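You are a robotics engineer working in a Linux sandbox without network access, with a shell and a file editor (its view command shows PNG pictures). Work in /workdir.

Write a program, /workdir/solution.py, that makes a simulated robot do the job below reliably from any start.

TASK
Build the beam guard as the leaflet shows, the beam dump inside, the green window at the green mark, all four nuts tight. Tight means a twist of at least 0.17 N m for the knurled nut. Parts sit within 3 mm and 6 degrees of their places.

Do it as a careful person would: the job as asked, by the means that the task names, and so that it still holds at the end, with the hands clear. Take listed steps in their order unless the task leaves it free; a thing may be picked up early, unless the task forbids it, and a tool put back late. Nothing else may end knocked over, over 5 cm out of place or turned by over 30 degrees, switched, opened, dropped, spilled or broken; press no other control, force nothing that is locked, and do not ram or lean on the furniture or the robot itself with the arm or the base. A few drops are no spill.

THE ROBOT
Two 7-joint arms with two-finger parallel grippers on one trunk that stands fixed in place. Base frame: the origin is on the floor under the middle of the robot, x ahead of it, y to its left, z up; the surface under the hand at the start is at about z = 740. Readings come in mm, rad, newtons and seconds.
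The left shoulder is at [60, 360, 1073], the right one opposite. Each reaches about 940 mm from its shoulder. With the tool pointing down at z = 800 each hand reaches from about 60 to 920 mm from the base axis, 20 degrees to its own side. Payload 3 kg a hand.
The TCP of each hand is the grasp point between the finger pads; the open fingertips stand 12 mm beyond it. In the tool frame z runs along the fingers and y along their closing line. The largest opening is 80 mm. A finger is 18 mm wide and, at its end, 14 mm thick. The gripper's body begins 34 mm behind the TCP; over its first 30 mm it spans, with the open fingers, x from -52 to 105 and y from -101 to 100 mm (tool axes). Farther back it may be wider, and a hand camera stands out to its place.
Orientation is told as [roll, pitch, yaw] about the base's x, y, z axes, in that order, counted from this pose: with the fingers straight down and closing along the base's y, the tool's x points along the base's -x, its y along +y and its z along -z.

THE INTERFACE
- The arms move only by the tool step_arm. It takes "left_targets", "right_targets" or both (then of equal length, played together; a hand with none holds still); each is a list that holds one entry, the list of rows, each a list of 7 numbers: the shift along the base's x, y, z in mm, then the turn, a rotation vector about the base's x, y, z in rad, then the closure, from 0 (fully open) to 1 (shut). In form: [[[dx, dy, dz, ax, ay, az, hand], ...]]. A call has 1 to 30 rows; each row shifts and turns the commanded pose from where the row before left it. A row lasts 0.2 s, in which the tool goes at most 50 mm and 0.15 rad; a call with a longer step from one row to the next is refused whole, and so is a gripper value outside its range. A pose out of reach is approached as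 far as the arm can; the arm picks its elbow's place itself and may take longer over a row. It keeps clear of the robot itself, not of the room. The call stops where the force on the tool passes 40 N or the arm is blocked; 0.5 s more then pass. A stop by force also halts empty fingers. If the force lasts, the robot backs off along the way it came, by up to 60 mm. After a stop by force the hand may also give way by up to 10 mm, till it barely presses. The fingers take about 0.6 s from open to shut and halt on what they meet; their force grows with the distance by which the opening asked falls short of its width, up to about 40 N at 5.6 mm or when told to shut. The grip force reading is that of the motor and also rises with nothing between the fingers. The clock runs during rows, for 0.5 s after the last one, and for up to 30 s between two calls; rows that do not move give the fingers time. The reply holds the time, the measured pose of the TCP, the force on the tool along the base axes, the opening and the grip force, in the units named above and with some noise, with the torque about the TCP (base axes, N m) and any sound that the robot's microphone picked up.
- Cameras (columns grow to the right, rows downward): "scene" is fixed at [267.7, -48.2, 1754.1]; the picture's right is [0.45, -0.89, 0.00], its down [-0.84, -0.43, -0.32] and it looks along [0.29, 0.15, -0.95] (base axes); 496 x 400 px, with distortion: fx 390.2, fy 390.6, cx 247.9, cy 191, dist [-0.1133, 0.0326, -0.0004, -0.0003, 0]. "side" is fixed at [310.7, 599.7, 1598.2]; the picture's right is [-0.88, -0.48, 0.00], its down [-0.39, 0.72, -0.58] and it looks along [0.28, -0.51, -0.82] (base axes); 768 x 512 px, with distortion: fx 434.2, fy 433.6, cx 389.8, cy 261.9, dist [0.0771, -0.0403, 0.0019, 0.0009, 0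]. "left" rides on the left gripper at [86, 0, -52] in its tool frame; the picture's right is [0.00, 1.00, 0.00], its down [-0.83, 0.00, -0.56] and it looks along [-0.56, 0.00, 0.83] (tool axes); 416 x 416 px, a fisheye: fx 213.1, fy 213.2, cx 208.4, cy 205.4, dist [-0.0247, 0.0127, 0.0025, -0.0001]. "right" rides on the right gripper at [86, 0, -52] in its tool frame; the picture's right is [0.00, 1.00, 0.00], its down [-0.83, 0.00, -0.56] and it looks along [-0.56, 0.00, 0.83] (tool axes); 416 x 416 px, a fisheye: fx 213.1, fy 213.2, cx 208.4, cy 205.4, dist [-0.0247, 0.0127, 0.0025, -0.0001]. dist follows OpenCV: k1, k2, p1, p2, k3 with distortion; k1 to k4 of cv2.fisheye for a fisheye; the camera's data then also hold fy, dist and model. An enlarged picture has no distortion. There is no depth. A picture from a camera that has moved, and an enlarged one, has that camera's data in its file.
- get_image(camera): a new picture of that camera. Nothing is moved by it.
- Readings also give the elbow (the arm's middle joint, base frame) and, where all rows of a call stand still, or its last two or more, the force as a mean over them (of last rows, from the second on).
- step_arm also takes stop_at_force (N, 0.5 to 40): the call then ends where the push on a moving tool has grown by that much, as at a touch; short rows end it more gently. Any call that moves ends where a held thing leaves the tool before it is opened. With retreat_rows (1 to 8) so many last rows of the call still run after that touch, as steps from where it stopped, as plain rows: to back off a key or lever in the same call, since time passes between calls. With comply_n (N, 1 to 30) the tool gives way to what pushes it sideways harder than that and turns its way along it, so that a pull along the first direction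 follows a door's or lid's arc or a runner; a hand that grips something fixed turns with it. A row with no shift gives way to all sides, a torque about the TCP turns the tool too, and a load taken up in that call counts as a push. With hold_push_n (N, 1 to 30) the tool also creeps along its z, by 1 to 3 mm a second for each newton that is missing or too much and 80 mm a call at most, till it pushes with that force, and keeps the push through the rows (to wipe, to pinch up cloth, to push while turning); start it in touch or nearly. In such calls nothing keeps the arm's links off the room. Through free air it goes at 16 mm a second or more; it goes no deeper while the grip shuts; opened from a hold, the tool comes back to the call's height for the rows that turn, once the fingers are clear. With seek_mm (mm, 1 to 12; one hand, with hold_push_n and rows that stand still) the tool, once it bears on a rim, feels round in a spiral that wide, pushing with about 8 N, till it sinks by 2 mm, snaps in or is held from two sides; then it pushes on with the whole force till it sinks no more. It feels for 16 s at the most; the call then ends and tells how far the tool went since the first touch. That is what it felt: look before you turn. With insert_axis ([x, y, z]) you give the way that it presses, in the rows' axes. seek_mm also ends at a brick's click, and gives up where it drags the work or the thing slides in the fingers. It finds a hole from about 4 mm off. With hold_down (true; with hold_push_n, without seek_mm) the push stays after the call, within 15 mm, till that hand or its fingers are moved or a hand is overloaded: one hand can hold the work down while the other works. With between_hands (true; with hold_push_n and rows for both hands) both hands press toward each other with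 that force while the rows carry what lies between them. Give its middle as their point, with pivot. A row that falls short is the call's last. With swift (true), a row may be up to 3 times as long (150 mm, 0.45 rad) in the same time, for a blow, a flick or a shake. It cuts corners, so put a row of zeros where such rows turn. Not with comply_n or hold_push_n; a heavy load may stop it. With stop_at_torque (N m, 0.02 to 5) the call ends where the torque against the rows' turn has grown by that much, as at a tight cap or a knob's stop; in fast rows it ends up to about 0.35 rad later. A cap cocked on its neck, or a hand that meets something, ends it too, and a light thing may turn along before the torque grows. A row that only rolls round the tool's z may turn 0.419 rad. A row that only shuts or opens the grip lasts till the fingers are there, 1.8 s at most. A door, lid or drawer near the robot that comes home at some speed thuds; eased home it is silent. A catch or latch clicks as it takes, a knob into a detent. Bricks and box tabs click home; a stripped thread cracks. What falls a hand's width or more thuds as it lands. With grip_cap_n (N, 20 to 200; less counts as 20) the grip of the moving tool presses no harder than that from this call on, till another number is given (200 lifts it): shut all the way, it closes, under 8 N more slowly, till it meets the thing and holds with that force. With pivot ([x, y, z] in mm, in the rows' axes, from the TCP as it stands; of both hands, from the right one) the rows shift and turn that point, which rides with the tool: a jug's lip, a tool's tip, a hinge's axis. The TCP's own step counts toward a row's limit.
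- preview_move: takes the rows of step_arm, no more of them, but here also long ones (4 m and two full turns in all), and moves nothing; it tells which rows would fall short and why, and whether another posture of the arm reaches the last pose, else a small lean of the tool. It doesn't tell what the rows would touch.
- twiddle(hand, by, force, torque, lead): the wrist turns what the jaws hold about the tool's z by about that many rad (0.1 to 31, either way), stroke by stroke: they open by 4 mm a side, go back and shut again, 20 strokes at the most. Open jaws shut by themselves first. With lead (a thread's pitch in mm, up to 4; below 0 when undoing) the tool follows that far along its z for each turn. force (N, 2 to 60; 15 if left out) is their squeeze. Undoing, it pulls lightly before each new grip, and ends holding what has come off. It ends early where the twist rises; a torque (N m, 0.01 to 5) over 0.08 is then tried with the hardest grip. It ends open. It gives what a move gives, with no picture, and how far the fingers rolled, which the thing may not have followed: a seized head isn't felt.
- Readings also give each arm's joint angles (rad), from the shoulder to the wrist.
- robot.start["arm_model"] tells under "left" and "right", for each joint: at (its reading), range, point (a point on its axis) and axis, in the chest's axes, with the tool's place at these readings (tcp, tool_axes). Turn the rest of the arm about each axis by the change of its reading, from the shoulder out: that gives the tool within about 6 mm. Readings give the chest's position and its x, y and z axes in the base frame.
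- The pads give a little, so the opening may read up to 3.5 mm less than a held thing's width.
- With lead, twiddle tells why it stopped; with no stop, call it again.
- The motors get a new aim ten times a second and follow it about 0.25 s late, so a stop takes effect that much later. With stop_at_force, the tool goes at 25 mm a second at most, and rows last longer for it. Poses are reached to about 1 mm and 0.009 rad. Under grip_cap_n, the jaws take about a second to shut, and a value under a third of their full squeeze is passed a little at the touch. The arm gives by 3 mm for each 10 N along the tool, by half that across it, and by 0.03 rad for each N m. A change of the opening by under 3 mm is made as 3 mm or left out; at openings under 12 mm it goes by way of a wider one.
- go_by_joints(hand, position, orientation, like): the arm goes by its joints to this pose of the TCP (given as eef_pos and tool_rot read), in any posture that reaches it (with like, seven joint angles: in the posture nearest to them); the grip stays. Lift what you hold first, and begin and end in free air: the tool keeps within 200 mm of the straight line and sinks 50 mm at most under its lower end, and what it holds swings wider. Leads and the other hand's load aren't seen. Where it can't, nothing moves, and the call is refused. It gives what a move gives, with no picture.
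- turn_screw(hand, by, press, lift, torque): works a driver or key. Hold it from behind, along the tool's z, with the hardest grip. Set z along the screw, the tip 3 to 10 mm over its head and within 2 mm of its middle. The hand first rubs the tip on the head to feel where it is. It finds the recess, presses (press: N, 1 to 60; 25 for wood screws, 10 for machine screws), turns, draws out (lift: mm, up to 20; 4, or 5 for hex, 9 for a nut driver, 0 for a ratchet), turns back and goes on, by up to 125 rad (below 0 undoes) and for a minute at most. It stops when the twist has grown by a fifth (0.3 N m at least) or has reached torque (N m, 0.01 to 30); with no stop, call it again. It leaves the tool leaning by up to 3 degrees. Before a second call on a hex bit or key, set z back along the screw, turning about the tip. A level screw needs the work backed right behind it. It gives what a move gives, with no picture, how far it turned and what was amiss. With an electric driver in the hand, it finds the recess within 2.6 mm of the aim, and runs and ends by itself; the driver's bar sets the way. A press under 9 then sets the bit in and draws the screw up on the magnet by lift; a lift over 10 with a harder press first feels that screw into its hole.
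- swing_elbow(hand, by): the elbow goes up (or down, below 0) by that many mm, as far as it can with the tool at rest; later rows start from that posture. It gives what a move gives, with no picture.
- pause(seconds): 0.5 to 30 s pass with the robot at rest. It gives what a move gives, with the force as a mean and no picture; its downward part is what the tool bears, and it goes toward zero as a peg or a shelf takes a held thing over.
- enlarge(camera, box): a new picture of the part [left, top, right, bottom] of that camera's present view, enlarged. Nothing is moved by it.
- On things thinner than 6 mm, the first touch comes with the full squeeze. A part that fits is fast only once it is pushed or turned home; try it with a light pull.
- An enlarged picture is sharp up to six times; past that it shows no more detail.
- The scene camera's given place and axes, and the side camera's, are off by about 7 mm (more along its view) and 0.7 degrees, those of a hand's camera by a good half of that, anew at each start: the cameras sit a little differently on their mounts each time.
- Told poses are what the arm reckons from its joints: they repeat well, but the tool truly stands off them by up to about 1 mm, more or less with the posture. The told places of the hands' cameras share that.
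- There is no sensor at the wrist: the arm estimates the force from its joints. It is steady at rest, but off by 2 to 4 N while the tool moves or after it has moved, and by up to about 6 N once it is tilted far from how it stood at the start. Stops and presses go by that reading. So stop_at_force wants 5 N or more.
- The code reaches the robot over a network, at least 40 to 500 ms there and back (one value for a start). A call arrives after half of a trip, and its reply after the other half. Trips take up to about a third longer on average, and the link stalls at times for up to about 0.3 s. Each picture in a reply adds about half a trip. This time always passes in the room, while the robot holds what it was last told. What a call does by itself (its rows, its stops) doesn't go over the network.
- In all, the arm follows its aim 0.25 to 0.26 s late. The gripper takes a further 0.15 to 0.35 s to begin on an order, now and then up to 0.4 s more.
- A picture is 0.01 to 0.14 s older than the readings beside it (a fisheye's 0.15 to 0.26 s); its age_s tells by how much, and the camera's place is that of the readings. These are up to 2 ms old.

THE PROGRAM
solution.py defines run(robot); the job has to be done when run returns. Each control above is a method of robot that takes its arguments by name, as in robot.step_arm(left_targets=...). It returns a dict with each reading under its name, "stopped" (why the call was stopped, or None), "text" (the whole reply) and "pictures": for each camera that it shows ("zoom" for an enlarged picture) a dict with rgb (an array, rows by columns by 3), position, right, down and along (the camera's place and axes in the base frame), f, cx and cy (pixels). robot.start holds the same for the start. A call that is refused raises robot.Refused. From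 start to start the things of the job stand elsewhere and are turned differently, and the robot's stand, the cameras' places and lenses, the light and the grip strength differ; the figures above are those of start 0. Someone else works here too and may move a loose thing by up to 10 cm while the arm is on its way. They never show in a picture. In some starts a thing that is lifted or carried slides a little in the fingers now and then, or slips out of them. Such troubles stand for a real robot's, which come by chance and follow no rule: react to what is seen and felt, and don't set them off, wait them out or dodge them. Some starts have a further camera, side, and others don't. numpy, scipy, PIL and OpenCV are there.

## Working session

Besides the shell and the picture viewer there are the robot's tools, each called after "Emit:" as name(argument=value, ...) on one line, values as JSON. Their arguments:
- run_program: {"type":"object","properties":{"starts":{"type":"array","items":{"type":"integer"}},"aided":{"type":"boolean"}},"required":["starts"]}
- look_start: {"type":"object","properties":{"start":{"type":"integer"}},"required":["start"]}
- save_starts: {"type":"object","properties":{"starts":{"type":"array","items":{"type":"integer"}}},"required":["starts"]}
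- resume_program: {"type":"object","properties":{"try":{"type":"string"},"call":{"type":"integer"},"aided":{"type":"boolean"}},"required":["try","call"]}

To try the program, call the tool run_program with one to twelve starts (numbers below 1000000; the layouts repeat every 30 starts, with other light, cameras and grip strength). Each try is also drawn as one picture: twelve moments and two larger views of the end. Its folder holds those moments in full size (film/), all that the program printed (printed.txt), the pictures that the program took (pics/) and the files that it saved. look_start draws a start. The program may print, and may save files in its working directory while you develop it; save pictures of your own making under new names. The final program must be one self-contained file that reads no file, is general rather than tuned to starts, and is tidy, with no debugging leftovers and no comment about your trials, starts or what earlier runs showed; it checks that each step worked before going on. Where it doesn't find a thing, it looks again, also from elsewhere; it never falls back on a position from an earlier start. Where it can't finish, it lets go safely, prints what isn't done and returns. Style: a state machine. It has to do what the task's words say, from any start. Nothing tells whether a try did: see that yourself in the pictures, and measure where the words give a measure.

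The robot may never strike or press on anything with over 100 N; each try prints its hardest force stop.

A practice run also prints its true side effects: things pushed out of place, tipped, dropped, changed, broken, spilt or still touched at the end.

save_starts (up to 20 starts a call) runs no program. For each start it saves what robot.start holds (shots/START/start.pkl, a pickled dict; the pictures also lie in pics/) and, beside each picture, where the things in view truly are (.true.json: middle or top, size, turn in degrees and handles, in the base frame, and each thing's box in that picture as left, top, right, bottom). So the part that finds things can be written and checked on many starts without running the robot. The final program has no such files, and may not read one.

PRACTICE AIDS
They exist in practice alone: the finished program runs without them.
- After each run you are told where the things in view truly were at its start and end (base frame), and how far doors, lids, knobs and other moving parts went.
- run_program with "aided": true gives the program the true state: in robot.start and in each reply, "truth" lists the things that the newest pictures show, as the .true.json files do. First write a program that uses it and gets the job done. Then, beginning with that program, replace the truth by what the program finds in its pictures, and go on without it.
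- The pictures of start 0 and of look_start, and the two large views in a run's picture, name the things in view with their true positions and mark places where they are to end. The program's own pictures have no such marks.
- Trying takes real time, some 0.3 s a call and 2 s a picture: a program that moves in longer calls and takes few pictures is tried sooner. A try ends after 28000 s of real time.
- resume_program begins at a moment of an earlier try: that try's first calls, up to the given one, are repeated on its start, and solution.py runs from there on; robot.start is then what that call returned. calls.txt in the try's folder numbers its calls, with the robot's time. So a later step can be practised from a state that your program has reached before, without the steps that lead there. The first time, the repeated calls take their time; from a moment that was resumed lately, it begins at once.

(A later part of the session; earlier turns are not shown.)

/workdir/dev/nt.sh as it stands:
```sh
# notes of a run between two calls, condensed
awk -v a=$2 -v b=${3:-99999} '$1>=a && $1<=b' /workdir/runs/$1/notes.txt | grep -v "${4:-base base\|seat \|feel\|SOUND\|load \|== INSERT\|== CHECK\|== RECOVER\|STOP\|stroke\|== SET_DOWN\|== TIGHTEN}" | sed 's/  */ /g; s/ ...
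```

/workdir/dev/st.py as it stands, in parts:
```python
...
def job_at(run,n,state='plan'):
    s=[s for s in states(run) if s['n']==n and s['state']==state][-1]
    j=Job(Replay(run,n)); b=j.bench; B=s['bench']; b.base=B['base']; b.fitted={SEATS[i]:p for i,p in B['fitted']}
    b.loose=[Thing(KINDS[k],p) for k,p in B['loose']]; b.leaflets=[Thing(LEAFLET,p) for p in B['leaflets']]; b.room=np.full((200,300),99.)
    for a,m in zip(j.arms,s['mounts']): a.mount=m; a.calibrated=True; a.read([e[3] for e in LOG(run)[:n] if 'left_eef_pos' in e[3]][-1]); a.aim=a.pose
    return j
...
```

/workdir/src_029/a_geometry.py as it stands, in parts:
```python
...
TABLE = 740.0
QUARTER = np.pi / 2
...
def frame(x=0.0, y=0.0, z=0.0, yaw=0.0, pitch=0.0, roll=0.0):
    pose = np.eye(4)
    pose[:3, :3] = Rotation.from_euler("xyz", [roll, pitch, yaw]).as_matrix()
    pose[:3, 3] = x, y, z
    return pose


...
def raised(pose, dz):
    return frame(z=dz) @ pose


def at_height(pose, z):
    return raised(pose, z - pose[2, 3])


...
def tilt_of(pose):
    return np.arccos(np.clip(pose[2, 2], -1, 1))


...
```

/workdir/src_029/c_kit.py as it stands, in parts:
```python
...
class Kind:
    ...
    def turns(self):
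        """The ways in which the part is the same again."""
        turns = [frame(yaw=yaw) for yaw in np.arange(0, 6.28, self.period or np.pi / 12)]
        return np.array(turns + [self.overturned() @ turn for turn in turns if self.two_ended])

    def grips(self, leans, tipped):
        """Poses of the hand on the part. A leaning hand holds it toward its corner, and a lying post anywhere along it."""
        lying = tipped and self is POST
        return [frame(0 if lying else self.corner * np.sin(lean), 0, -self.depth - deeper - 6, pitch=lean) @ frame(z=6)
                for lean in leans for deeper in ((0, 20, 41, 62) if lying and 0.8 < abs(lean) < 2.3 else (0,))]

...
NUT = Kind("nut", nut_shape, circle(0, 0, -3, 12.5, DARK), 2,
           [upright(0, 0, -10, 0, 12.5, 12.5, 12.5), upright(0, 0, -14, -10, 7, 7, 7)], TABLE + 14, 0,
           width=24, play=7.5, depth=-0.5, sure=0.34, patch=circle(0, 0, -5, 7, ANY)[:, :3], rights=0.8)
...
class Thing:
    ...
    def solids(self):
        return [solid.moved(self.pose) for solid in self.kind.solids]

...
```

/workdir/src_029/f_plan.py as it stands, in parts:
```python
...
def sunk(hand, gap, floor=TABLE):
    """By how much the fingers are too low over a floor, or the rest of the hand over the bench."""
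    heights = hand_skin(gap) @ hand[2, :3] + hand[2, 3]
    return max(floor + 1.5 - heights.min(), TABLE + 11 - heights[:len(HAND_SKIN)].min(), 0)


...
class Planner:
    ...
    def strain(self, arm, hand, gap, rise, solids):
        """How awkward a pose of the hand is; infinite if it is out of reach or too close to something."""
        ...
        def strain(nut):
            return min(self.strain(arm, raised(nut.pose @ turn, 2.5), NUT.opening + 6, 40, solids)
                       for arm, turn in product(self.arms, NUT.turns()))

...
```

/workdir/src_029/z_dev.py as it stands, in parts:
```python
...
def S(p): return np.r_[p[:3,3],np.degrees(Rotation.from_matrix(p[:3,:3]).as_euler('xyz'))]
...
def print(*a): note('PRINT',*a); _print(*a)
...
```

```bash
cd /workdir/dev; cat > t61.py <<'E'
from st import *
import sys
j=job_at('039_start302',887); b=j.bench; P=j.planner; b.loose=[]; solids=b.solids()
def can(pose,leans,offs):
    for P.margin in (3.5,.7):
        for lean,off,arm in product(leans,offs,j.arms):
            grip=NUT.grips([lean],True)[0]@frame(off)
            for o in pose@NUT.turns():
                h=o@grip
                if tilt_of(h)>.75: continue
                h=raised(h,min(sunk(h,NUT.opening),7))
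                if P.strain(arm,h,NUT.opening,45,solids)<np.inf: return '.' if P.margin>1 else 'o'
    return '#'
def ring(d):
    for k in range(4):
        for t in (-88,-60,-30,0,30,60,88): yield b.base@frame(yaw=k*QUARTER)@frame(t,-88-d)
print(S(b.base))
for name,leans,offs in (('now',(0,.2,-.2,.45,-.45),(0,)),('now over',(3.1,-3.1,2.8,-2.8,2.6,-2.6),(0,)),('more',(0,.15,-.15,.3,-.3,.45,-.45,.6,-.6),(0,-5,5)),('more over',[np.pi+l for l in (0,.15,-.15,.3,-.3,.45,-.45,.6,-.6)],(0,-5,5))):
    for d in (13,22,32,42):
        r=''.join(can(at_height(p,TABLE)@frame(pitch=np.pi) if 'over' in name else at_height(p,TABLE+14),leans,offs) for p in ring(d))
        print(name,d,*[r[i:i+7] for i in range(0,28,7)],flush=True)
E
timeout 560 python3 t61.py
```

```text
[546.38  65.34 752.88  -0.     0.   -85.78]
now 13 ####### ####### ####### #######
now 22 ###o### ###o### ####### ###o###
now 32 .#...#. .#...#. .###### o#...#.
now 42 ....... ....... ####### .......
now over 13 ###o### ####### ####### ###o###
now over 22 o#o.o#o o#o.o#o o###### ##o.o#o
now over 32 ....... ....... ####### .......
now over 42 ....... ....... ####### .......
more 13 ###o### ###o### ####### ###.###
more 22 o#o..#o o#o.o#o o###### o#...#o
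```

```bash
cd /workdir; n=$(grep -m1 "met something on its way" runs/039_start311/notes.txt | cut -d' ' -f1); echo $n; W=200 sh dev/nt.sh 039_start311 $((n-110)) $((n+130)) "base base\|SOUND\|stroke\|hunt\|== TIGHTEN\|== CHECK\|== RECOVER" | head -70
```

```text
884
774 1284 feel 0.0 [1.8 0.8 -1]
776 1285 loose nut 0.81 [330.5 69.51 754 0 90 ]
778 1289 feel 0.0 [0.5 0.7 -1]
780 1292 == INSERT
787 1298 load nut 0.79 [0.09 0.03 -0 0 0 0 ]
792 1305 feel 3.1 [0.2 1.6 -0]
799 1312 seat nut 0.84 [-61.87 -62.16 130 0 0 90 ]
805 1319 seat nut 0.67 [-63.19 -60.74 130 -0 -0 90 ]
810 1327 feel 0.0 [0.9 0.6 -0]
866 1426 seat nut 0.69 [-63.04 -61.31 125 -0 0 90 ]
866 1426 == PICK nut left [391.51 15.63 755.33 0 -0 -30 ] -> [632 -40 883 0 -0 -127] strain 9.6
875 1447 loose nut 0.78 [391.22 10.13 762 0 0 ]
875 1447 == PICK nut left [391.22 10.13 762.7 0 0 -30 ] -> [633 -42 883 0 -0 -127] strain 10.4
880 1452 loose nut 0.81 [390.97 10.53 763 0 0 ]
884 1461 feel 7.4 [-1. 0.5 2 ]
884 1461 PRINT PICK: the hand met something on its way down
889 1471 == SURVEY
909 1486 parts nut[391 15 756 0] leaf [816. 33. -2.] [789 563 -0] [1050 -360 -0]
909 1486 == PICK nut left [390.59 14.69 755.72 -0 -0 -30 ] -> [633 -40 884 -0 -0 -37] strain 12.6
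918 1504 loose nut 0.77 [391.2 10.27 762 0 -0 ]
918 1504 == PICK nut left [391.2 10.27 762.89 0 0 -30 ] -> [633 -41 884 -0 -0 -37] strain 13.7
923 1509 loose nut 0.75 [391.49 10.13 762 0 -0 ]
927 1520 feel 9.5 [-2.3 2.4 2 ]
927 1520 PRINT PICK: the hand met something on its way down
932 1529 == SURVEY
952 1543 parts nut[392 15 756 0] leaf [816. 33. -2.] [789 563 -0] [1050 -360 -0]
952 1543 == PICK nut left [391.57 14.66 756.21 -0 -0 -30 ] -> [633 -41 885 0 0 172] strain 16.1
961 1566 loose nut 0.82 [391.25 10.23 762 0 0 ]
961 1566 == PICK nut left [391.25 10.23 762.94 -0 0 -30 ] -> [633 -41 882 0 0 172] strain 16.8
966 1572 loose nut 0.78 [391.27 9.97 762 0 0 ]
970 1581 feel 8.4 [-1.7 2.8 3]
970 1581 PRINT PICK: the hand met something on its way down
975 1590 == SURVEY
995 1604 parts nut[392 16 755 0] leaf [816. 33. -2.] [789 563 -0] [1050 -360 -0]
995 1604 == PICK nut left [391.84 15.96 755.49 -0 -0 -30 ] -> [633 -41 885 0 0 -157] strain 18.1
1004 1626 loose nut 0.80 [391.09 10.18 763 0 0 ]
1004 1626 == PICK nut left [391.09 10.18 763.3 0 0 -30 ] -> [633 -42 882 0 0 -157] strain 19.6
1009 1631 loose nut 0.76 [391.47 9.89 761 0 -0 ]
1013 1640 feel 10.1 [-1.8 0.7 2]
1013 1640 PRINT PICK: the hand met something on its way down
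```

```bash
cd /workdir; wc -l src/*.py; cat src/f_plan.py
```

```text
  123 src/a_geometry.py
  229 src/b_vision.py
  200 src/c_kit.py
  173 src/d_arm.py
  287 src/e_bench.py
  220 src/f_plan.py
  490 src/g_job.py
   48 src/w_ex.py
   20 src/x_ex.py
   21 src/y_ex.py
   89 src/z_dev.py
 1900 total
# ---------------------------------------------------------------- what to move next, and how

CLEARANCES = (3.5, 0.7)     # wanted round the hand, and enough at a pinch
LEANS = [side * lean for lean in (0.2, 0.45, 0.7, 0.85, 1.0, 1.15, 1.3, 1.5, 1.8, 2.05, 2.25, 2.45, 2.6, 2.8, 3.1)
         for side in (1, -1)]
MOST_PULL = 42              # how far the base may be drawn from its place
SPAN = 56                   # the opening with which both fingertips rest on a lying post
FINISHED = {seat: seat.pose for seat in SEATS}


@dataclass
class Errand:
    """One arm takes one thing from its origin to a target, which is a seat or a free spot on the bench."""
    thing: Thing
    arm: Arm
    grip: np.ndarray
    origin: np.ndarray
    target: np.ndarray
    strain: float
    seat: Seat = None
    place: np.ndarray = None  # the target as a pose on the base
    dragged: bool = False


def clearance(points, solids):
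    """The least distance between the points and the solids, up to 30."""
    low, high, least = points.min(0), points.max(0), 30
    for solid in solids:
        middle, extent = solid.pose[:3, 3], np.abs(solid.pose[:3, :3]) @ solid.half + least
        if (low < middle + extent).all() and (middle - extent < high).all():
            least = solid.distance(points[points[:, 2] < middle[2] + extent[2]]).min(initial=least)
    return least


def sunk(hand, gap, floor=TABLE):
    """By how much the fingers are too low over a floor, or the rest of the hand over the bench."""
    heights = hand_skin(gap) @ hand[2, :3] + hand[2, 3]
    return max(floor + 1.5 - heights.min(), TABLE + 11 - heights[:len(HAND_SKIN)].min(), 0)


def easiest(errands):
    possible = [errand for errand in errands if errand and errand.strain < np.inf]
    return min(possible, key=lambda errand: errand.strain, default=None)


class Planner:
    def __init__(self, bench, arms):
        self.bench, self.arms = bench, arms
        self.failed = []     # poses of a hand that are better not tried again
        self.margin = CLEARANCES[0]

    def strain(self, arm, hand, gap, rise, solids):
        """How awkward a pose of the hand is; infinite if it is out of reach or too close to something."""
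        slack = min(arm.slack(hand), arm.slack(backed(hand, rise))) if tilt_of(hand) < 1.15 else -1
        if slack < 0 or sunk(hand, gap) > 0.5:
            return np.inf
        skin = apply(hand, hand_skin(gap))
        free, height = clearance(skin, solids), skin[:, 2] - TABLE
        if free >= self.margin and abs(hand[2, 1]) > 0.1:
            free = min(free, *(clearance(apply(backed(hand, way), hand_skin(gap)), solids) for way in (20, 45)))
        if tilt_of(hand) > 0.5:
            free = min(free, *((solid.distance(arm.wrist_joint(hand)) - 66) / 4 for solid in solids))
        if free < self.margin:
            return np.inf
        clutter = sum(np.mean(self.bench.room_at(skin[height < limit]) == 0) for limit in (20, 75) if height.min() < limit)
        failures = sum(apart(hand, other) < 30 and angle_between(hand, other) < 0.4 for other in self.failed)
        return 40 / (min(slack, 150) + 10) + 20 / free + 4 * tilt_of(hand) + 2 * hand[2, 0] + 3 * clutter + 3 * failures

    def errand(self, thing, targets, leans, seat=None, hover=0):
        """The easiest way to bring the thing to one of the targets, or to at most hover over it, if there is one."""
        kind, options, solids = thing.kind, [], self.bench.solids([thing])
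        gap, origins = kind.opening, thing.pose @ kind.turns()
        rise, foot = seat.entry + 10 if seat else 40, thing.skin()[:, 2].min()
        floor = foot + 3 if foot > TABLE + 6 else TABLE
        for arm, grip in product(self.arms, kind.grips(leans, thing.tipped)):
            if clearance(apply(grip, hand_skin(gap)), kind.solids) < 1:
                continue
            hands = [raised(hand, min(sunk(hand, gap, floor), 7 if kind is NUT else 3)) for hand in origins @ grip]
            taking = [self.strain(arm, hand, gap, 45, solids) + 8 * abs(hand[2, 1]) for hand in hands]
            i = np.argmin(taking)
            if taking[i] < np.inf:
                grip = inv(origins[i]) @ hands[i]
                lifts = [hover if seat else min(sunk(pose @ grip, gap), hover) for pose in targets]
                placing = [self.strain(arm, raised(pose @ grip, lift), gap, rise, solids) + 6 * tilt_of(pose) + 0.2 * lift
                           for pose, lift in zip(targets, lifts)]
                j = np.argmin(placing)
                target, strain = raised(targets[j], lifts[j]), taking[i] + placing[j]
                options.append(Errand(thing, arm, grip, origins[i], target, strain, seat, inv(self.bench.base) @ target))
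        return easiest(options)

    def fitting(self, things, seats, leans=(0,), slide=0.0):
        """An errand that fills one of the seats. The part is let go with that share of its way in left to slide."""
        return easiest(self.errand(thing, self.bench.base @ raised(seat.pose, seat.thread) @ thing.kind.turns(), leans, seat,
                                   slide * seat.entry) for thing, seat in product(things, seats))

    def free_spots(self, thing, radius):
        """Bare places clear of the finished guard: the roomiest ones between the arms, and the nearest ones."""
        bench = self.bench
        spots = level_grid((330, -450, 820, 450), TABLE, 10).reshape(-1, 3)
        spots = spots[bench.room_at(spots) > radius + 20]
        solids = bench.solids([thing], bench.guard(fitted=FINISHED))
        low, high = (np.min([solid.distance(spots + (0, 0, z)) for solid in solids], 0) for z in (5, 115))
        slack = np.array([230 - np.abs(norm(spots[:, :2] - arm.shoulder[:2], axis=1) - 530) for arm in self.arms])
        room, way = np.minimum(low, 60) + np.minimum(high, 120), norm((spots - thing.middle)[:, :2], axis=1)
        found = []
        for score, reach, count in ((room - 0.05 * way, slack.min(0), 3), (room - way, slack.max(0), 1)):
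            good = [i for i in np.argsort(-score) if low[i] > radius + 25 and way[i] > 40 and reach[i] > 0][:200]
            found.append([pose for pose, _ in distinct([(frame(*spots[i]), score[i]) for i in good], 60)[:count]])
        return found

    def resting(self, thing, tips, hover):
        """An errand that takes the thing to a free spot and lets it go there, tipped either way by one of these angles."""
        kind = thing.kind
        rests = [Thing(kind, frame(yaw=yaw, pitch=tip) @ frame(*-kind.middle))
                 for yaw in np.arange(12) * np.pi / 6 for tip in np.unique(np.outer(tips, (1, -1)))]
        poses = [raised(rest.pose, 3 - rest.skin()[:, 2].min()) for rest in rests]
        for spots in filter(None, self.free_spots(thing, np.abs(rests[0].skin()[:, :2]).max())):
            targets = [spot @ pose for spot in spots for pose in poses]
            if errand := self.errand(thing, targets, (0,), None, hover) or self.errand(thing, targets, LEANS, None, hover):
                return errand
        return None

    def shifting(self, things):
        """An errand that takes one of the things to a free spot: stood up if that can be done, else turned half of the way,
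        else as it lies. A round part may be let go tipped, as it rights itself."""
        for thing in things:
            kind, overturned = thing.kind, tilt_of(thing.pose) > 2.3
            if kind.rack or (thing.shifted and not thing.tipped):
                continue
            ways = [(np.linspace(0, kind.rights, 4), 6 * kind.rights) if thing.tipped else ((0,), 0)]
            if overturned:
                ways.append(((1.3, QUARTER, 1.8), 32))
            if thing.tipped and not thing.shifted:
                ways.append(((np.pi if overturned else QUARTER,), 0))
            for tips, hover in ways:
                if errand := self.resting(thing, tips, hover):
                    return errand
        return None

    def awkward_nuts(self):
        """The loose nuts that could not be taken straight from above once the guard stands."""
        def strain(nut):
            return min(self.strain(arm, raised(nut.pose @ turn, 2.5), NUT.opening + 6, 40, solids)
                       for arm, turn in product(self.arms, NUT.turns()))

        bench = self.bench
        solids = bench.solids(bench.loose, bench.guard(fitted=FINISHED))
        return [thing for thing in bench.loose if thing.kind is NUT and (thing.tipped or strain(thing) == np.inf)]

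    def blockers(self, things):
        """The taller loose things round these, the nearest first."""
        near = [(norm(other.middle - thing.middle), other) for thing in things for other in self.bench.loose
                if other.corners()[:, 2].max() > thing.corners()[:, 2].max() + 20]
        return [other for distance, other in sorted(near, key=lambda pair: pair[0]) if distance < 135]

    def next_errand(self, seats):
        """Clears awkward nuts and fallen parts while that is easy, fills one of the seats, or else makes room for that."""
        things = [thing for thing in self.bench.loose if thing.kind is seats[0].kind]
        fallen = [thing for thing in things if thing.tipped]
        for self.margin in CLEARANCES:
            errand = (self.shifting(self.awkward_nuts()) or self.fitting(fallen, seats) or self.shifting(fallen)
                      or easiest(self.dragging(thing) for thing in fallen if thing.kind is POST)
                      or self.fitting(things, seats) or self.fitting(things, seats, LEANS[:2]) or self.shifting(things)
                      or self.shifting(self.blockers(things)) or self.fitting(things, seats, LEANS)
                      or self.fitting(things, seats, LEANS, 0.2))
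            if errand:
                break
        self.margin = CLEARANCES[0]
        return errand

    def dragging(self, post):
        """For a lying post that cannot be taken: an errand that slides and turns it under the fingertips to where it can."""
        def taking(spot):
            return min(self.strain(arm, spot @ take, POST.opening + 8, 45, solids) for arm, take in product(self.arms, takes))

        def pushing(arm, push, way):
            return max(self.strain(arm, spot @ push, SPAN, 45, solids) for spot in way)

        start = frame(*post.middle[:2], TABLE, np.arctan2(-post.pose[0, 2], post.pose[1, 2]))
        skin, solids, options = apply(inv(start), post.skin()) + (0, 0, 3), self.bench.solids([post]), []
        top, leans = skin[np.abs(skin[:, 1]) < 46, 2].max() - 3, (0, 0.3, -0.3)
        takes = [frame(0, y, 21, yaw, lean) for y, yaw, lean in product((0, 35, -35), (QUARTER, -QUARTER), leans)]
        pushes = [frame(0, 0, top + 9 * abs(lean), yaw, lean) @ frame(z=12) for yaw, lean in product((0, np.pi), leans)]
        pushes = [(arm, push) for arm, push in product(self.arms, pushes) if pushing(arm, push, [start]) < np.inf]
        if not pushes or taking(start) < np.inf:
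            return None
        moves = np.array(list(product(range(-180, 181, 15), range(-180, 181, 15), np.linspace(-1.6, 1.6, 11))))
        for effort, x, y, yaw in sorted(zip(norm(moves * (1, 1, 60), axis=1), *moves.T)):
            if len(options) >= 16:
                break
            shares = np.linspace(1, 0, int(effort / 15) + 1, endpoint=False)
            way = [frame(t * x, t * y) @ start @ frame(yaw=t * yaw) for t in shares]
            if all(clearance(apply(spot, skin), solids) > 1 for spot in way) and taking(way[0]) < np.inf:
                swept = np.vstack([apply(spot, skin) for spot in way])
                clutter = np.sum((self.bench.room_at(swept) == 0) & (post.solids()[0].distance(swept) > 15)) / len(skin)
                strain, target = taking(way[0]) + effort / 50 + 8 * clutter, way[0] @ inv(start) @ post.pose
                options += [Errand(post, arm, inv(post.pose) @ start @ push, post.pose, target, strain + more, dragged=True)
                            for arm, push in pushes if (more := pushing(arm, push, way)) < np.inf]
        return easiest(options)

    def sweep(self, arm, nut, solids):
        """The poses of the hand along the widest arc through which it can turn a nut on its rod."""
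        hand = raised(frame(*nut[:3, 3]), 2)
        poses = [hand @ frame(yaw=arm.middle_yaw(hand) + roll) for roll in np.linspace(1, -1, 21) * (arm.roll_limit - 0.05)]
        arcs = groupby(poses, lambda pose: self.strain(arm, pose, NUT.opening, 40, solids) < np.inf)
        return max([list(arc) for free, arc in arcs if free], key=len, default=[])

    def pull_needed(self, earlier):
        """How far the base has to come nearer for the arms to reach its farthest rod, within MOST_PULL of where it stood."""
        base = self.bench.base
        hands = [frame(*apply(base, [x, y, 245])) for x, y in RODS]
        slack = min(max(arm.slack(hand @ frame(yaw=arm.middle_yaw(hand))) for arm in self.arms) for hand in hands)
        allowed = MOST_PULL - (earlier[0][0, 3] - base[0, 3] if earlier else 0)
        return min(22 - slack, allowed) if slack < 8 < allowed else 0

    def in_front_of_base(self, distance):
        solids = Thing(BASE, frame(-distance) @ self.bench.base).solids()
        return [thing for thing in self.bench.loose if clearance(thing.skin(), solids) < 8]
```

```bash
cd /workdir; cat src/g_job.py
```

```text
# ---------------------------------------------------------------- the job

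OVERHEAD = TABLE + 157      # above this, only the leaflets and the wall are in the way
LOOKOUT = TABLE + 240
NUDGES = [(0, 0), (0, 0), (0, 0.9), (0, -0.9), (1.3, 0), (-1.3, 0), (2.5, 0), (-2.5, 0), *product((1.3, -1.3), (1.7, -1.7))]
SEATED = 3.5                # a part that is seen higher than this over its place is not home
PATIENCE = 60               # the effort that may be spent without progress: 1 for a plan, 5 for a survey


class State(Enum):
    SURVEY = auto()
    SEARCH = auto()
    PLAN = auto()
    PULL = auto()
    DRAG = auto()
    PICK = auto()
    SET_DOWN = auto()
    INSERT = auto()
    CHECK = auto()
    TIGHTEN = auto()
    RECOVER = auto()
    DONE = auto()


class Job:
    def __init__(self, robot):
        self.robot = robot
        self.arms = [Arm(robot, "left"), Arm(robot, "right")]
        self.bench = Bench()
        self.planner = Planner(self.bench, self.arms)
        self.errand = None
        self.unchecked = None       # the errand whose part may be in its seat now
        self.leads = []             # missing parts, each at a place where it may be
        self.sighted_by = None      # the arm that measured the base last
        self.tightened = dict.fromkeys(STEPS[-1], 0)
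        self.surveys = 0
        self.pulls = []             # where the base stood before each pull

    def run(self):
        state, record, stalled = State.SURVEY, 0, 0
        while state is not State.DONE and stalled < PATIENCE:
            try:
                state = getattr(self, state.name.lower())()
            except (Setback, self.robot.Refused) as trouble:
                print(f"{state.name}: {trouble}")
                state = State.RECOVER
            progress = len(self.bench.fitted) + sum(self.tightened.values())
            stalled = 0 if progress > record else stalled + {State.PLAN: 1, State.RECOVER: 1, State.SURVEY: 5}.get(state, 0)
            record = max(record, progress)
        self.finish()

    # ------------------------------------------------ getting about

    def travel(self, arm, goal, leeway=0.0):
        """Goes up and across, as low as is clear, and ends over the goal."""
        def room_along(route):
            poses = [pose for a, b in zip(route[1:], route[2:]) for pose in arm.path(a, b, 20, 0.2)]
            return min(12, *(clearance(apply(pose, skin), solids) for pose in poses))

        skin, solids = arm.skin(), self.bench.solids()
        floor = OVERHEAD - min((skin @ pose[2, :3]).min() for pose in (arm.aim, goal))
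        end = at_height(goal, max(floor, goal[2, 3]))
        routes = [[arm.aim, *(arm.within_reach(at_height(pose, max(z, pose[2, 3]))) for pose in (arm.aim, end)), end]
                  for z in (floor, max(floor, TABLE + 290), TABLE + 390)]
        route = max(routes, key=room_along)
        for pose in route[1:-1]:
            if norm(pose - arm.aim) > 1 and norm(pose - end) > 0.01:
                arm.move(pose, leeway=30)
        arm.move(end, rest=2, leeway=leeway)

    def park(self, arm):
        place = frame(400, 590 * arm.outward, TABLE + 360)
        if apart(arm.pose, place) > 60:
            self.travel(arm, place, 50)
            arm.unwind()

    def clear_way(self, arm):
        for other in self.arms:
            if other is not arm or other.wound:
                self.park(other)

    def look_out(self, arm, hand, height=LOOKOUT):
        """Takes the hand, upright, to a height over a pose, or as near as it reaches."""
        self.travel(arm, arm.within_reach(frame(*hand[:2, 3], height, yaw_of(hand))), 40)

    # ------------------------------------------------ measuring

    def calibrate(self, arm):
        base, views = at_height(self.bench.base, PLATE_TOP), []
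        self.clear_way(arm)
        for roll, aside in ((2.0, 0), (0.7, 60), (0.7, -60), (-0.7, 0), (-2.0, 0)):
            yaw = arm.middle_yaw(base) + roll * arm.outward
            self.look_out(arm, frame(*base[:3, 3], yaw) @ frame(30, aside), TABLE + 280)
            views.append(arm.look(apply(base, corners((88, 88, 0))), 20))
        mount, base, support = fit_mount(views, base_shape, base)
        if support < 0.4:
            raise Setback("the base is not where it was seen")
        arm.mount, arm.calibrated, self.bench.base, self.sighted_by = mount, True, base, arm

    def sight_base(self, arm, detail=None, fitted=None):
        """Measures the base anew from where the hand is, with a close view of the given point."""
        bench = self.bench
        views = [arm.look(Thing(BASE, bench.base).corners(), 10)]
        if detail is not None:
            views.append(arm.look(detail[None], 22))
        pose, support = best(bench.fit_base(views, bench.base, (*wide, 6, 4, *FINE), fitted) for wide in ((), (20, 10)))
        if support < 0.35:
            raise Setback("the base is not where it was seen")
        bench.base, self.sighted_by = pose, arm

    def sight_rod(self, arm, place):
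        """Measures the tip of the rod at a place from two sides, and corrects the base by it."""
        bench = self.bench
        rod = bench.base @ frame(*place[:2, 3])
        tip = apply(rod, [[0, 0, ROD_TOP - 6]])
        views = [arm.look(tip, 16)]
        self.step_aside(arm, 45)
        views.append(arm.look(tip, 16))
        solids = solids_of(bench.guard()[1:])
        pose, support = best(fit(views, rod_shape, rod @ frame(*shift), (3, 3, 1.5, 0, 0, 0), FINE, solids)
                             for shift in ((0, 0), *product((2, -2), repeat=2)))
        if support < 0.4:
            raise Setback("a rod is not where it was seen")
        bench.base = frame(*(pose - rod)[:3, 3]) @ bench.base

    def sight_load(self, arm, bumped):
        """Measures how far the held part has slid in the fingers and, if it hangs askew or was bumped, how it has swung.
        A pane is seen edge on, which does not show a swing."""
        kind, hold = arm.load.kind, inv(self.errand.grip)
        view = arm.look(Thing(kind, arm.pose @ arm.load.pose).corners(), 15)
        view.screen = arm.solids(load=False)
        found, turn = [], 0.01 if kind.period else 0
        for slid in (0, 4, 8, 12, 16):
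            pose, support = fit([view], kind.shape, raised(view.hand @ hold, -slid), (0.02, 0.5, 6, 0.004, 0.001, turn), FINE)
            found.append((pose, support - 0.003 * slid))
        swung = (bumped or tilt_of(hold) > 0.3) and not kind.rack
        for slid, swing in product((0, 8), (-0.3, -0.12, 0, 0.12, 0.3) if swung else ()):
            start = raised(view.hand @ frame(pitch=swing) @ hold, -slid)
            pose, support = fit([view], kind.shape, start, (4, 0.5, 6, 0.005, 0.1, turn), (5, *FINE))
            found.append((pose, 0.72 * support))
        pose, support = best(found)
        if support < 0.6 * kind.sure:
            raise Setback(f"the {kind.name} does not sit in the fingers as it should")
        arm.load.pose = inv(view.hand) @ pose

    def view_loose(self, errand, gap):
        """Looks at the errand's part from two places over it, with the fingers opened for it."""
        arm, points = errand.arm, errand.thing.corners()
        self.look_out(arm, errand.origin @ errand.grip)
        arm.open_to(gap)
        first = arm.look(points, 20)
        self.step_aside(arm, 70)
        return [first, arm.look(points, 20)]

    def sight_loose(self, errand, views, reaches):
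        """Measures the errand's part. Tells whether it lies as planned; if it is gone, it is to be searched for."""
        bench, thing, kind = self.bench, errand.thing, errand.thing.kind
        solids = bench.solids([thing])
        pose, support = measure(views, kind, thing.pose, reaches, solids)
        _, latest = fit(views[-1:], kind.shape, pose, spread_of(kind, 0.5, 0.5, 0, 0), reaches[-1:], solids)
        if support < kind.sure + 0.14 or latest < kind.sure or not plausible(views, Thing(kind, pose), solids):
            print(f"The {kind.name} is not where it was seen.")
            bench.loose.remove(thing)
            bench.vain.append(thing)
            self.leads.append(thing)
            return False
        thing.pose, planned = pose, errand.origin
        errand.origin = kind.like(pose, planned)
        return norm((errand.origin - planned)[:3, 3]) < 5 and angle_between(errand.origin, planned) < 0.15

    def step_aside(self, arm, distance):
        """Moves the hand sideways for a second angle of view, to the side with more reach."""
        sides = [arm.aim @ frame(0, side * distance) for side in (1, -1)]
        self.travel(arm, max(sides, key=lambda pose: min(arm.slack(pose), 50) - abs(pose[0, 3] - 500) / 99), distance / 2)

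    def sight_seat(self, arm, seat, guess):
        """Measures a part on the base from two places over it. Gives its pose on the base, or None if it is not there."""
        bench = self.bench
        if seat.kind is not ROOF:
            self.sight_base(arm, fitted={**bench.fitted, seat: guess})
        part = Thing(seat.kind, bench.base @ guess)
        top = part.corners()[part.corners()[:, 2] > part.pose[2, 3] - 40]
        views = [arm.look(top, 15)]
        self.step_aside(arm, 80)
        views.append(arm.look(top, 15))
        solids, spread = solids_of(bench.guard_without(seat)), spread_of(seat.kind, 2, 6, 0, 0.04)
        pose, support = best(fit(views, seat.kind.shape, raised(part.pose, up), spread, FINE, solids) for up in (0, -3, 5))
        return inv(bench.base) @ pose if support > seat.kind.sure else None

    # ------------------------------------------------ states

    def survey(self):
        """Looks over the bench from four places, which differ each time."""
        bench, shots, known = self.bench, [], self.bench.loose
        dx, dy = 50 * np.sin(2.0 * self.surveys), 60 * np.sin(1.3 * self.surveys)
        self.surveys += 1
        for x, arm in product((436, 680), self.arms):
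            self.look_out(arm, frame(x + dx, 215 * arm.outward + dy), TABLE + 390)
            shots.append((arm, arm.overview()))
        views = [view for _, view in shots]
        if not bench.leaflets:
            bench.find_leaflets(views)
        bench.find_base(views)
        self.sighted_by = None
        for arm in self.arms:
            if not arm.calibrated:
                self.calibrate(arm)
        for arm, view in shots:
            view.pose = view.hand @ arm.mount
        if not bench.fitted:
            bench.find_leaflets(views)
        bench.map_room(views)
        bench.find_parts(views)
        self.leads = [thing for thing in known if all(apart(thing.pose, other.pose) > 20 for other in bench.loose)]
        for kind in filter(bench.lacking, PARTS):
            self.leads += bench.strays(views, kind, AREA, 0.15)[:bench.lacking(kind) + 1]
        return State.PLAN

    def search(self):
        """Looks from four sides round a place where a missing part may be."""
        bench, lead, views = self.bench, self.leads.pop(0), []
        x, y, _ = lead.middle
        place = frame(x, y, TABLE + 300)
        arm = min(self.arms, key=lambda arm: abs(norm(place[:2, 3] - arm.shoulder[:2]) - 480))
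        self.clear_way(arm)
        arm.open_to(80)
        for roll in (2.2, 0.75, -0.75, -2.2):
            self.look_out(arm, place @ frame(yaw=arm.middle_yaw(place) + roll * arm.outward) @ frame(-90), place[2, 3])
            views.append(arm.overview())
        found = bench.strays(views, lead.kind, (x - 220, y - 220, x + 220, y + 220), lead.kind.sure)
        bench.loose += found[:1]
        if not found:
            bench.vain.append(lead)
            self.leads = [other for other in self.leads if other.kind is not lead.kind or apart(other.pose, lead.pose) > 60]
        return State.PLAN

    def plan(self):
        bench, self.errand = self.bench, None
        self.leads = [lead for lead in self.leads if bench.lacking(lead.kind)]
        if self.unchecked:
            return State.CHECK
        if self.leads:
            return State.SEARCH
        if len(self.pulls) < 4 and not bench.fitted and (distance := self.planner.pull_needed(self.pulls)):
            self.errand = self.planner.shifting(self.planner.in_front_of_base(distance))
            return State.PICK if self.errand else State.PULL
        if any(seat in bench.fitted and not rounds for seat, rounds in self.tightened.items()):
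            return State.TIGHTEN
        for step in STEPS:
            if seats := [seat for seat in step if seat not in bench.fitted]:
                self.errand = self.planner.next_errand(seats)
                if self.errand is None:
                    return self.reconsider(seats[0].kind)
                return State.DRAG if self.errand.dragged else State.PICK
        return State.TIGHTEN if min(self.tightened.values()) < 2 else State.DONE

    def reconsider(self, kind):
        """When no part of this kind can be taken, has those searched for that were only seen from afar."""
        self.leads = [thing for thing in self.bench.loose if thing.kind is kind and not thing.examined]
        if not self.leads:
            raise Setback(f"no {kind.name} is to be had")
        self.bench.loose = [thing for thing in self.bench.loose if thing not in self.leads]
        return State.SEARCH

    def pull(self):
        """Draws the bare base into reach with the shut fingers in its round pocket."""
        bench = self.bench
        start, distance = bench.base, self.planner.pull_needed(self.pulls)
        hands = [at_height(start, PLATE_TOP + 3.5) @ turn for turn in QUARTERS]
        _, *rods = Thing(BASE, start).solids()
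        solids = bench.solids(guard=[]) + rods
        arm, hand = min(product(self.arms, hands), key=lambda pair: self.planner.strain(*pair, 0, 40, solids))
        self.clear_way(arm)
        self.look_out(arm, hand)
        self.sight_base(arm)
        hand = bench.base @ inv(start) @ hand
        arm.open_to(0)
        arm.move(raised(hand, 20), step=12)
        self.pulls.append(bench.base)
        if arm.feel(hand, 7) > 6:
            raise Setback("the fingers missed the pocket")
        arm.move(frame(-distance - 10) @ hand, step=3, stop_at_force=30)
        arm.move(frame(9, 0, 6) @ arm.aim)
        bench.base = frame(*(arm.pose - hand)[:2, 3]) @ bench.base
        self.look_out(arm, arm.aim)
        arm.open_to(80)
        self.sight_base(arm)
        return State.PLAN

    def drag(self):
        """Slides a lying post along the bench under the fingertips."""
        errand, arm, post = self.errand, self.errand.arm, self.errand.thing
        self.clear_way(arm)
        if not self.sight_loose(errand, self.view_loose(errand, SPAN), COARSE):
            return State.PLAN
        hand = errand.origin @ errand.grip
        self.travel(arm, hand)
        if arm.feel(raised(hand, 15), 14, step=12) > 3 or not 1 < arm.feel(raised(hand, -8), 6) < 16:
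            raise Setback("the fingertips did not come down on the post")
        hand = arm.pose
        arm.move(raised(hand, -4))
        arm.move(errand.target @ inv(errand.origin) @ arm.aim, step=5, turn=0.05, stop_at_force=20)
        post.pose, post.shifted = at_height(arm.pose, hand[2, 3]) @ inv(hand) @ post.pose, False
        self.planner.failed.append(errand.target @ errand.grip)
        arm.move(raised(arm.aim, 30), step=10)
        return State.PLAN

    def pick(self):
        errand, bench = self.errand, self.bench
        arm, thing, kind = errand.arm, errand.thing, errand.thing.kind
        self.clear_way(arm)
        if errand.seat and (self.sighted_by is not arm or kind is ROOF):
            self.look_out(arm, frame(*bench.base[:3, 3], yaw_of(errand.target @ errand.grip)))
            self.sight_base(arm)
        views = self.view_loose(errand, kind.opening)
        if not self.sight_loose(errand, views, COARSE):
            return State.PLAN
        near = backed(errand.origin @ errand.grip, 45)
        self.travel(arm, near)
        if arm.feel(near, 14, step=12) > 3:
            raise Setback("the hand met something on its way down")
        arm.settle(near)
        if not self.sight_loose(errand, [views[1], arm.look(thing.corners(), 10)], FINE):
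            return State.PLAN
        hand = errand.origin @ errand.grip
        arm.settle(backed(hand, min(kind.depth + 20 + 15 * thing.tipped, 45)))
        if arm.feel(hand, 7) > 3:
            raise Setback(f"the fingers met something beside the {kind.name}")
        errand.grip = inv(errand.origin) @ arm.pose
        arm.open_to(0)
        if not arm.holds(kind):
            raise Setback(f"the fingers did not close on the {kind.name}")
        bench.loose.remove(thing)
        arm.load = Thing(kind, inv(errand.grip))
        arm.move(raised(arm.aim, 30), step=8)
        return State.INSERT if errand.seat else State.SET_DOWN

    def put(self, arm, aim, entry, nudges, bumped=False):
        """Lowers the held part to the pose that aim gives, feeling round for the way in. Tells whether it got there, or for
        a pane, far enough into its slots to slide home."""
        for missed, offset in enumerate(nudges):
            target = aim(missed)
            self.sight_load(arm, bumped or missed > 0)
            hand = target @ frame(*offset) @ inv(arm.load.pose)
            arm.move(raised(hand, entry + 10), step=12)
            arm.settle(raised(hand, entry + 5))
            above = arm.feel(raised(hand, -3), 7) - 3
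            if above < (0.65 * entry if arm.load.kind.rack else min(entry / 2, 9)):
                return True
            print(f"The {arm.load.kind.name} stops {above:.0f} mm over its place.")
            if offset is not nudges[-1]:
                arm.move(raised(arm.aim, max(entry + 10 - above, 10)), step=10)
        return False

    def let_go(self, arm):
        arm.open_to(arm.load.kind.opening)
        arm.move(backed(arm.aim, 30), step=10)

    def put_loose(self, arm, target, bumped=False):
        def aim(_):
            self.travel(arm, target @ inv(arm.load.pose))
            return target

        thing = Thing(arm.load.kind, target, shifted=True)
        self.put(arm, aim, 25, NUDGES[1:4], bumped)
        self.let_go(arm)
        if tilt_of(target) < thing.kind.rights + 0.1:
            thing.pose = frame(*thing.middle[:2], thing.kind.top, yaw_of(target))
        self.bench.loose.append(thing)

    def set_down(self):
        self.put_loose(self.errand.arm, raised(self.errand.target, -3))
        return State.PLAN

    def insert(self):
        def aim(missed):
            by_rod = seat.kind is NUT or (seat.kind is POST and missed)
            self.travel(arm, raised(bench.base @ place, 170 if by_rod and seat.kind is POST else 0) @ inv(arm.load.pose))
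            if seat.kind is not ROOF:
                self.sight_base(arm, apply(bench.base, [*place[:2, 3], ROD_TOP - 5]) if seat.kind is POST else None)
            if by_rod:
                self.sight_rod(arm, place)
            return bench.base @ place

        bench, arm, seat, place = self.bench, self.errand.arm, self.errand.seat, self.errand.place
        if not self.put(arm, aim, seat.entry, NUDGES[:1] if seat.kind.rack else NUDGES):
            raise Setback(f"the {seat.kind.name} does not go in")
        self.unchecked = self.errand
        self.let_go(arm)
        return State.CHECK

    def check(self):
        """Looks whether the part is in its seat. If it sits badly it counts as loose, to be taken again."""
        errand, bench = self.unchecked, self.bench
        arm, seat = errand.arm, errand.seat
        guess = seat.kind.like(raised(seat.pose, seat.thread), errand.place)
        self.clear_way(arm)
        self.look_out(arm, bench.base @ guess @ errand.grip)
        pose = self.sight_seat(arm, seat, guess)
        self.unchecked = None
        if pose is None:
            self.leads.insert(0, Thing(seat.kind, bench.base @ guess))
            return State.PLAN
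        error = untwist(inv(guess) @ pose)
        if norm(error[:2]) < 4 and error[2] < SEATED and abs(error[5]) < 0.09:
            bench.fitted[seat] = pose
        else:
            bench.loose.append(Thing(seat.kind, bench.base @ pose))
        return State.PLAN

    def tighten(self):
        """Turns a nut down stroke by stroke, until it has withstood the twist twice and is seen to sit on the roof."""
        bench = self.bench
        seat = min((seat for seat in self.tightened if seat in bench.fitted), key=self.tightened.get)
        solids = bench.solids(guard=bench.guard_without(seat))
        nut = bench.base @ bench.fitted[seat]
        arm, sweep = max(((arm, self.planner.sweep(arm, nut, solids)) for arm in self.arms),
                         key=lambda pair: len(pair[1]) + 6 * (pair[0] is self.sighted_by))
        if len(sweep) < 3:
            raise Setback("there is no room to turn a nut")
        self.clear_way(arm)
        self.look_out(arm, sweep[0], OVERHEAD + 30)
        arm.open_to(NUT.opening)
        self.sight_nut(arm, seat, 0)
        nut = bench.base @ bench.fitted[seat]
        first = raised(frame(*nut[:3, 3], yaw_of(sweep[0])), 2)
        stroke = arm.roll(sweep[0]) - arm.roll(sweep[-1])
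        self.travel(arm, first)
        arm.settle(raised(first, 20))
        if arm.feel(first, 7) > 3:
            raise Setback("the fingers met something beside the nut")
        left, gently = max(nut[2, 3] - (bench.base @ seat.pose)[2, 3], 0), self.tightened[seat] > 0
        held, turned = 0, 0.0
        while held < 2 and turned < 2 * np.pi * (left + 2.5):
            arm.move(raised(first, -min(turned / (2 * np.pi), left)))
            arm.open_to(0)
            if not arm.holds(NUT):
                raise Setback("the fingers did not close on the nut")
            start, limit = arm.roll(arm.pose), float(np.clip(0.01 * arm.squeeze, 0.2, 0.25))
            angle, pace = (min(stroke, 1.2), 0.06) if gently else (stroke, 0.41)
            gently = arm.move(arm.aim @ frame(yaw=-angle), turn=pace, stop_at_torque=limit)
            given = start - arm.roll(arm.pose)
            turned, held = turned + given, held + 1 if gently and given < 0.5 else 0
            arm.open_to(NUT.opening)
            arm.move(arm.aim @ frame(yaw=start - arm.roll(arm.aim)), turn=0.41)
        self.look_out(arm, arm.aim, OVERHEAD + 30)
        self.sight_nut(arm, seat, left)
        tight = held == 2 and bench.fitted[seat][2, 3] < seat.pose[2, 3] + SEATED
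        self.tightened[seat] = self.tightened[seat] + 1 if tight else 0
        return State.PLAN

    def sight_nut(self, arm, seat, sunk):
        pose = self.sight_seat(arm, seat, raised(self.bench.fitted[seat], -sunk))
        if pose is None:
            raise Setback("a nut is not to be seen on its rod")
        self.bench.fitted[seat] = pose

    def recover(self):
        """Puts back what is still held, notes where a part fell, and takes the hands up."""
        errand, fallen = self.errand, None
        for arm in self.arms:
            if arm.load and arm.holds(arm.load.kind):
                self.put_loose(arm, errand.origin, bumped=True)
            if arm.load:
                fallen = Thing(arm.load.kind, arm.pose @ arm.load.pose)
                self.leads += [fallen, errand.thing]
            if arm.closure == 1:
                arm.open_to(max(arm.gap + 14, 18))
            self.park(arm)
            arm.open_to(80)
        if fallen:
            self.unchecked = errand if errand.seat and apart(fallen.pose, errand.target) < 25 else None
            return State.PLAN
        if errand:
            self.planner.failed += [errand.origin @ errand.grip, errand.target @ errand.grip]
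        self.errand = None
        return State.SURVEY

    def finish(self):
        try:
            self.recover()
        except (Setback, self.robot.Refused) as trouble:
            print(f"The hands could not be cleared: {trouble}")
        undone = [f"{seat.kind.name} not fitted" for seat in SEATS if seat not in self.bench.fitted]
        undone += ["nut not tight" for seat, rounds in self.tightened.items() if seat in self.bench.fitted and not rounds]
        print("Not done: " + ", ".join(undone) if undone else "The beam guard is built and its nuts are tight.")


def run(robot):
    Job(robot).run()
```

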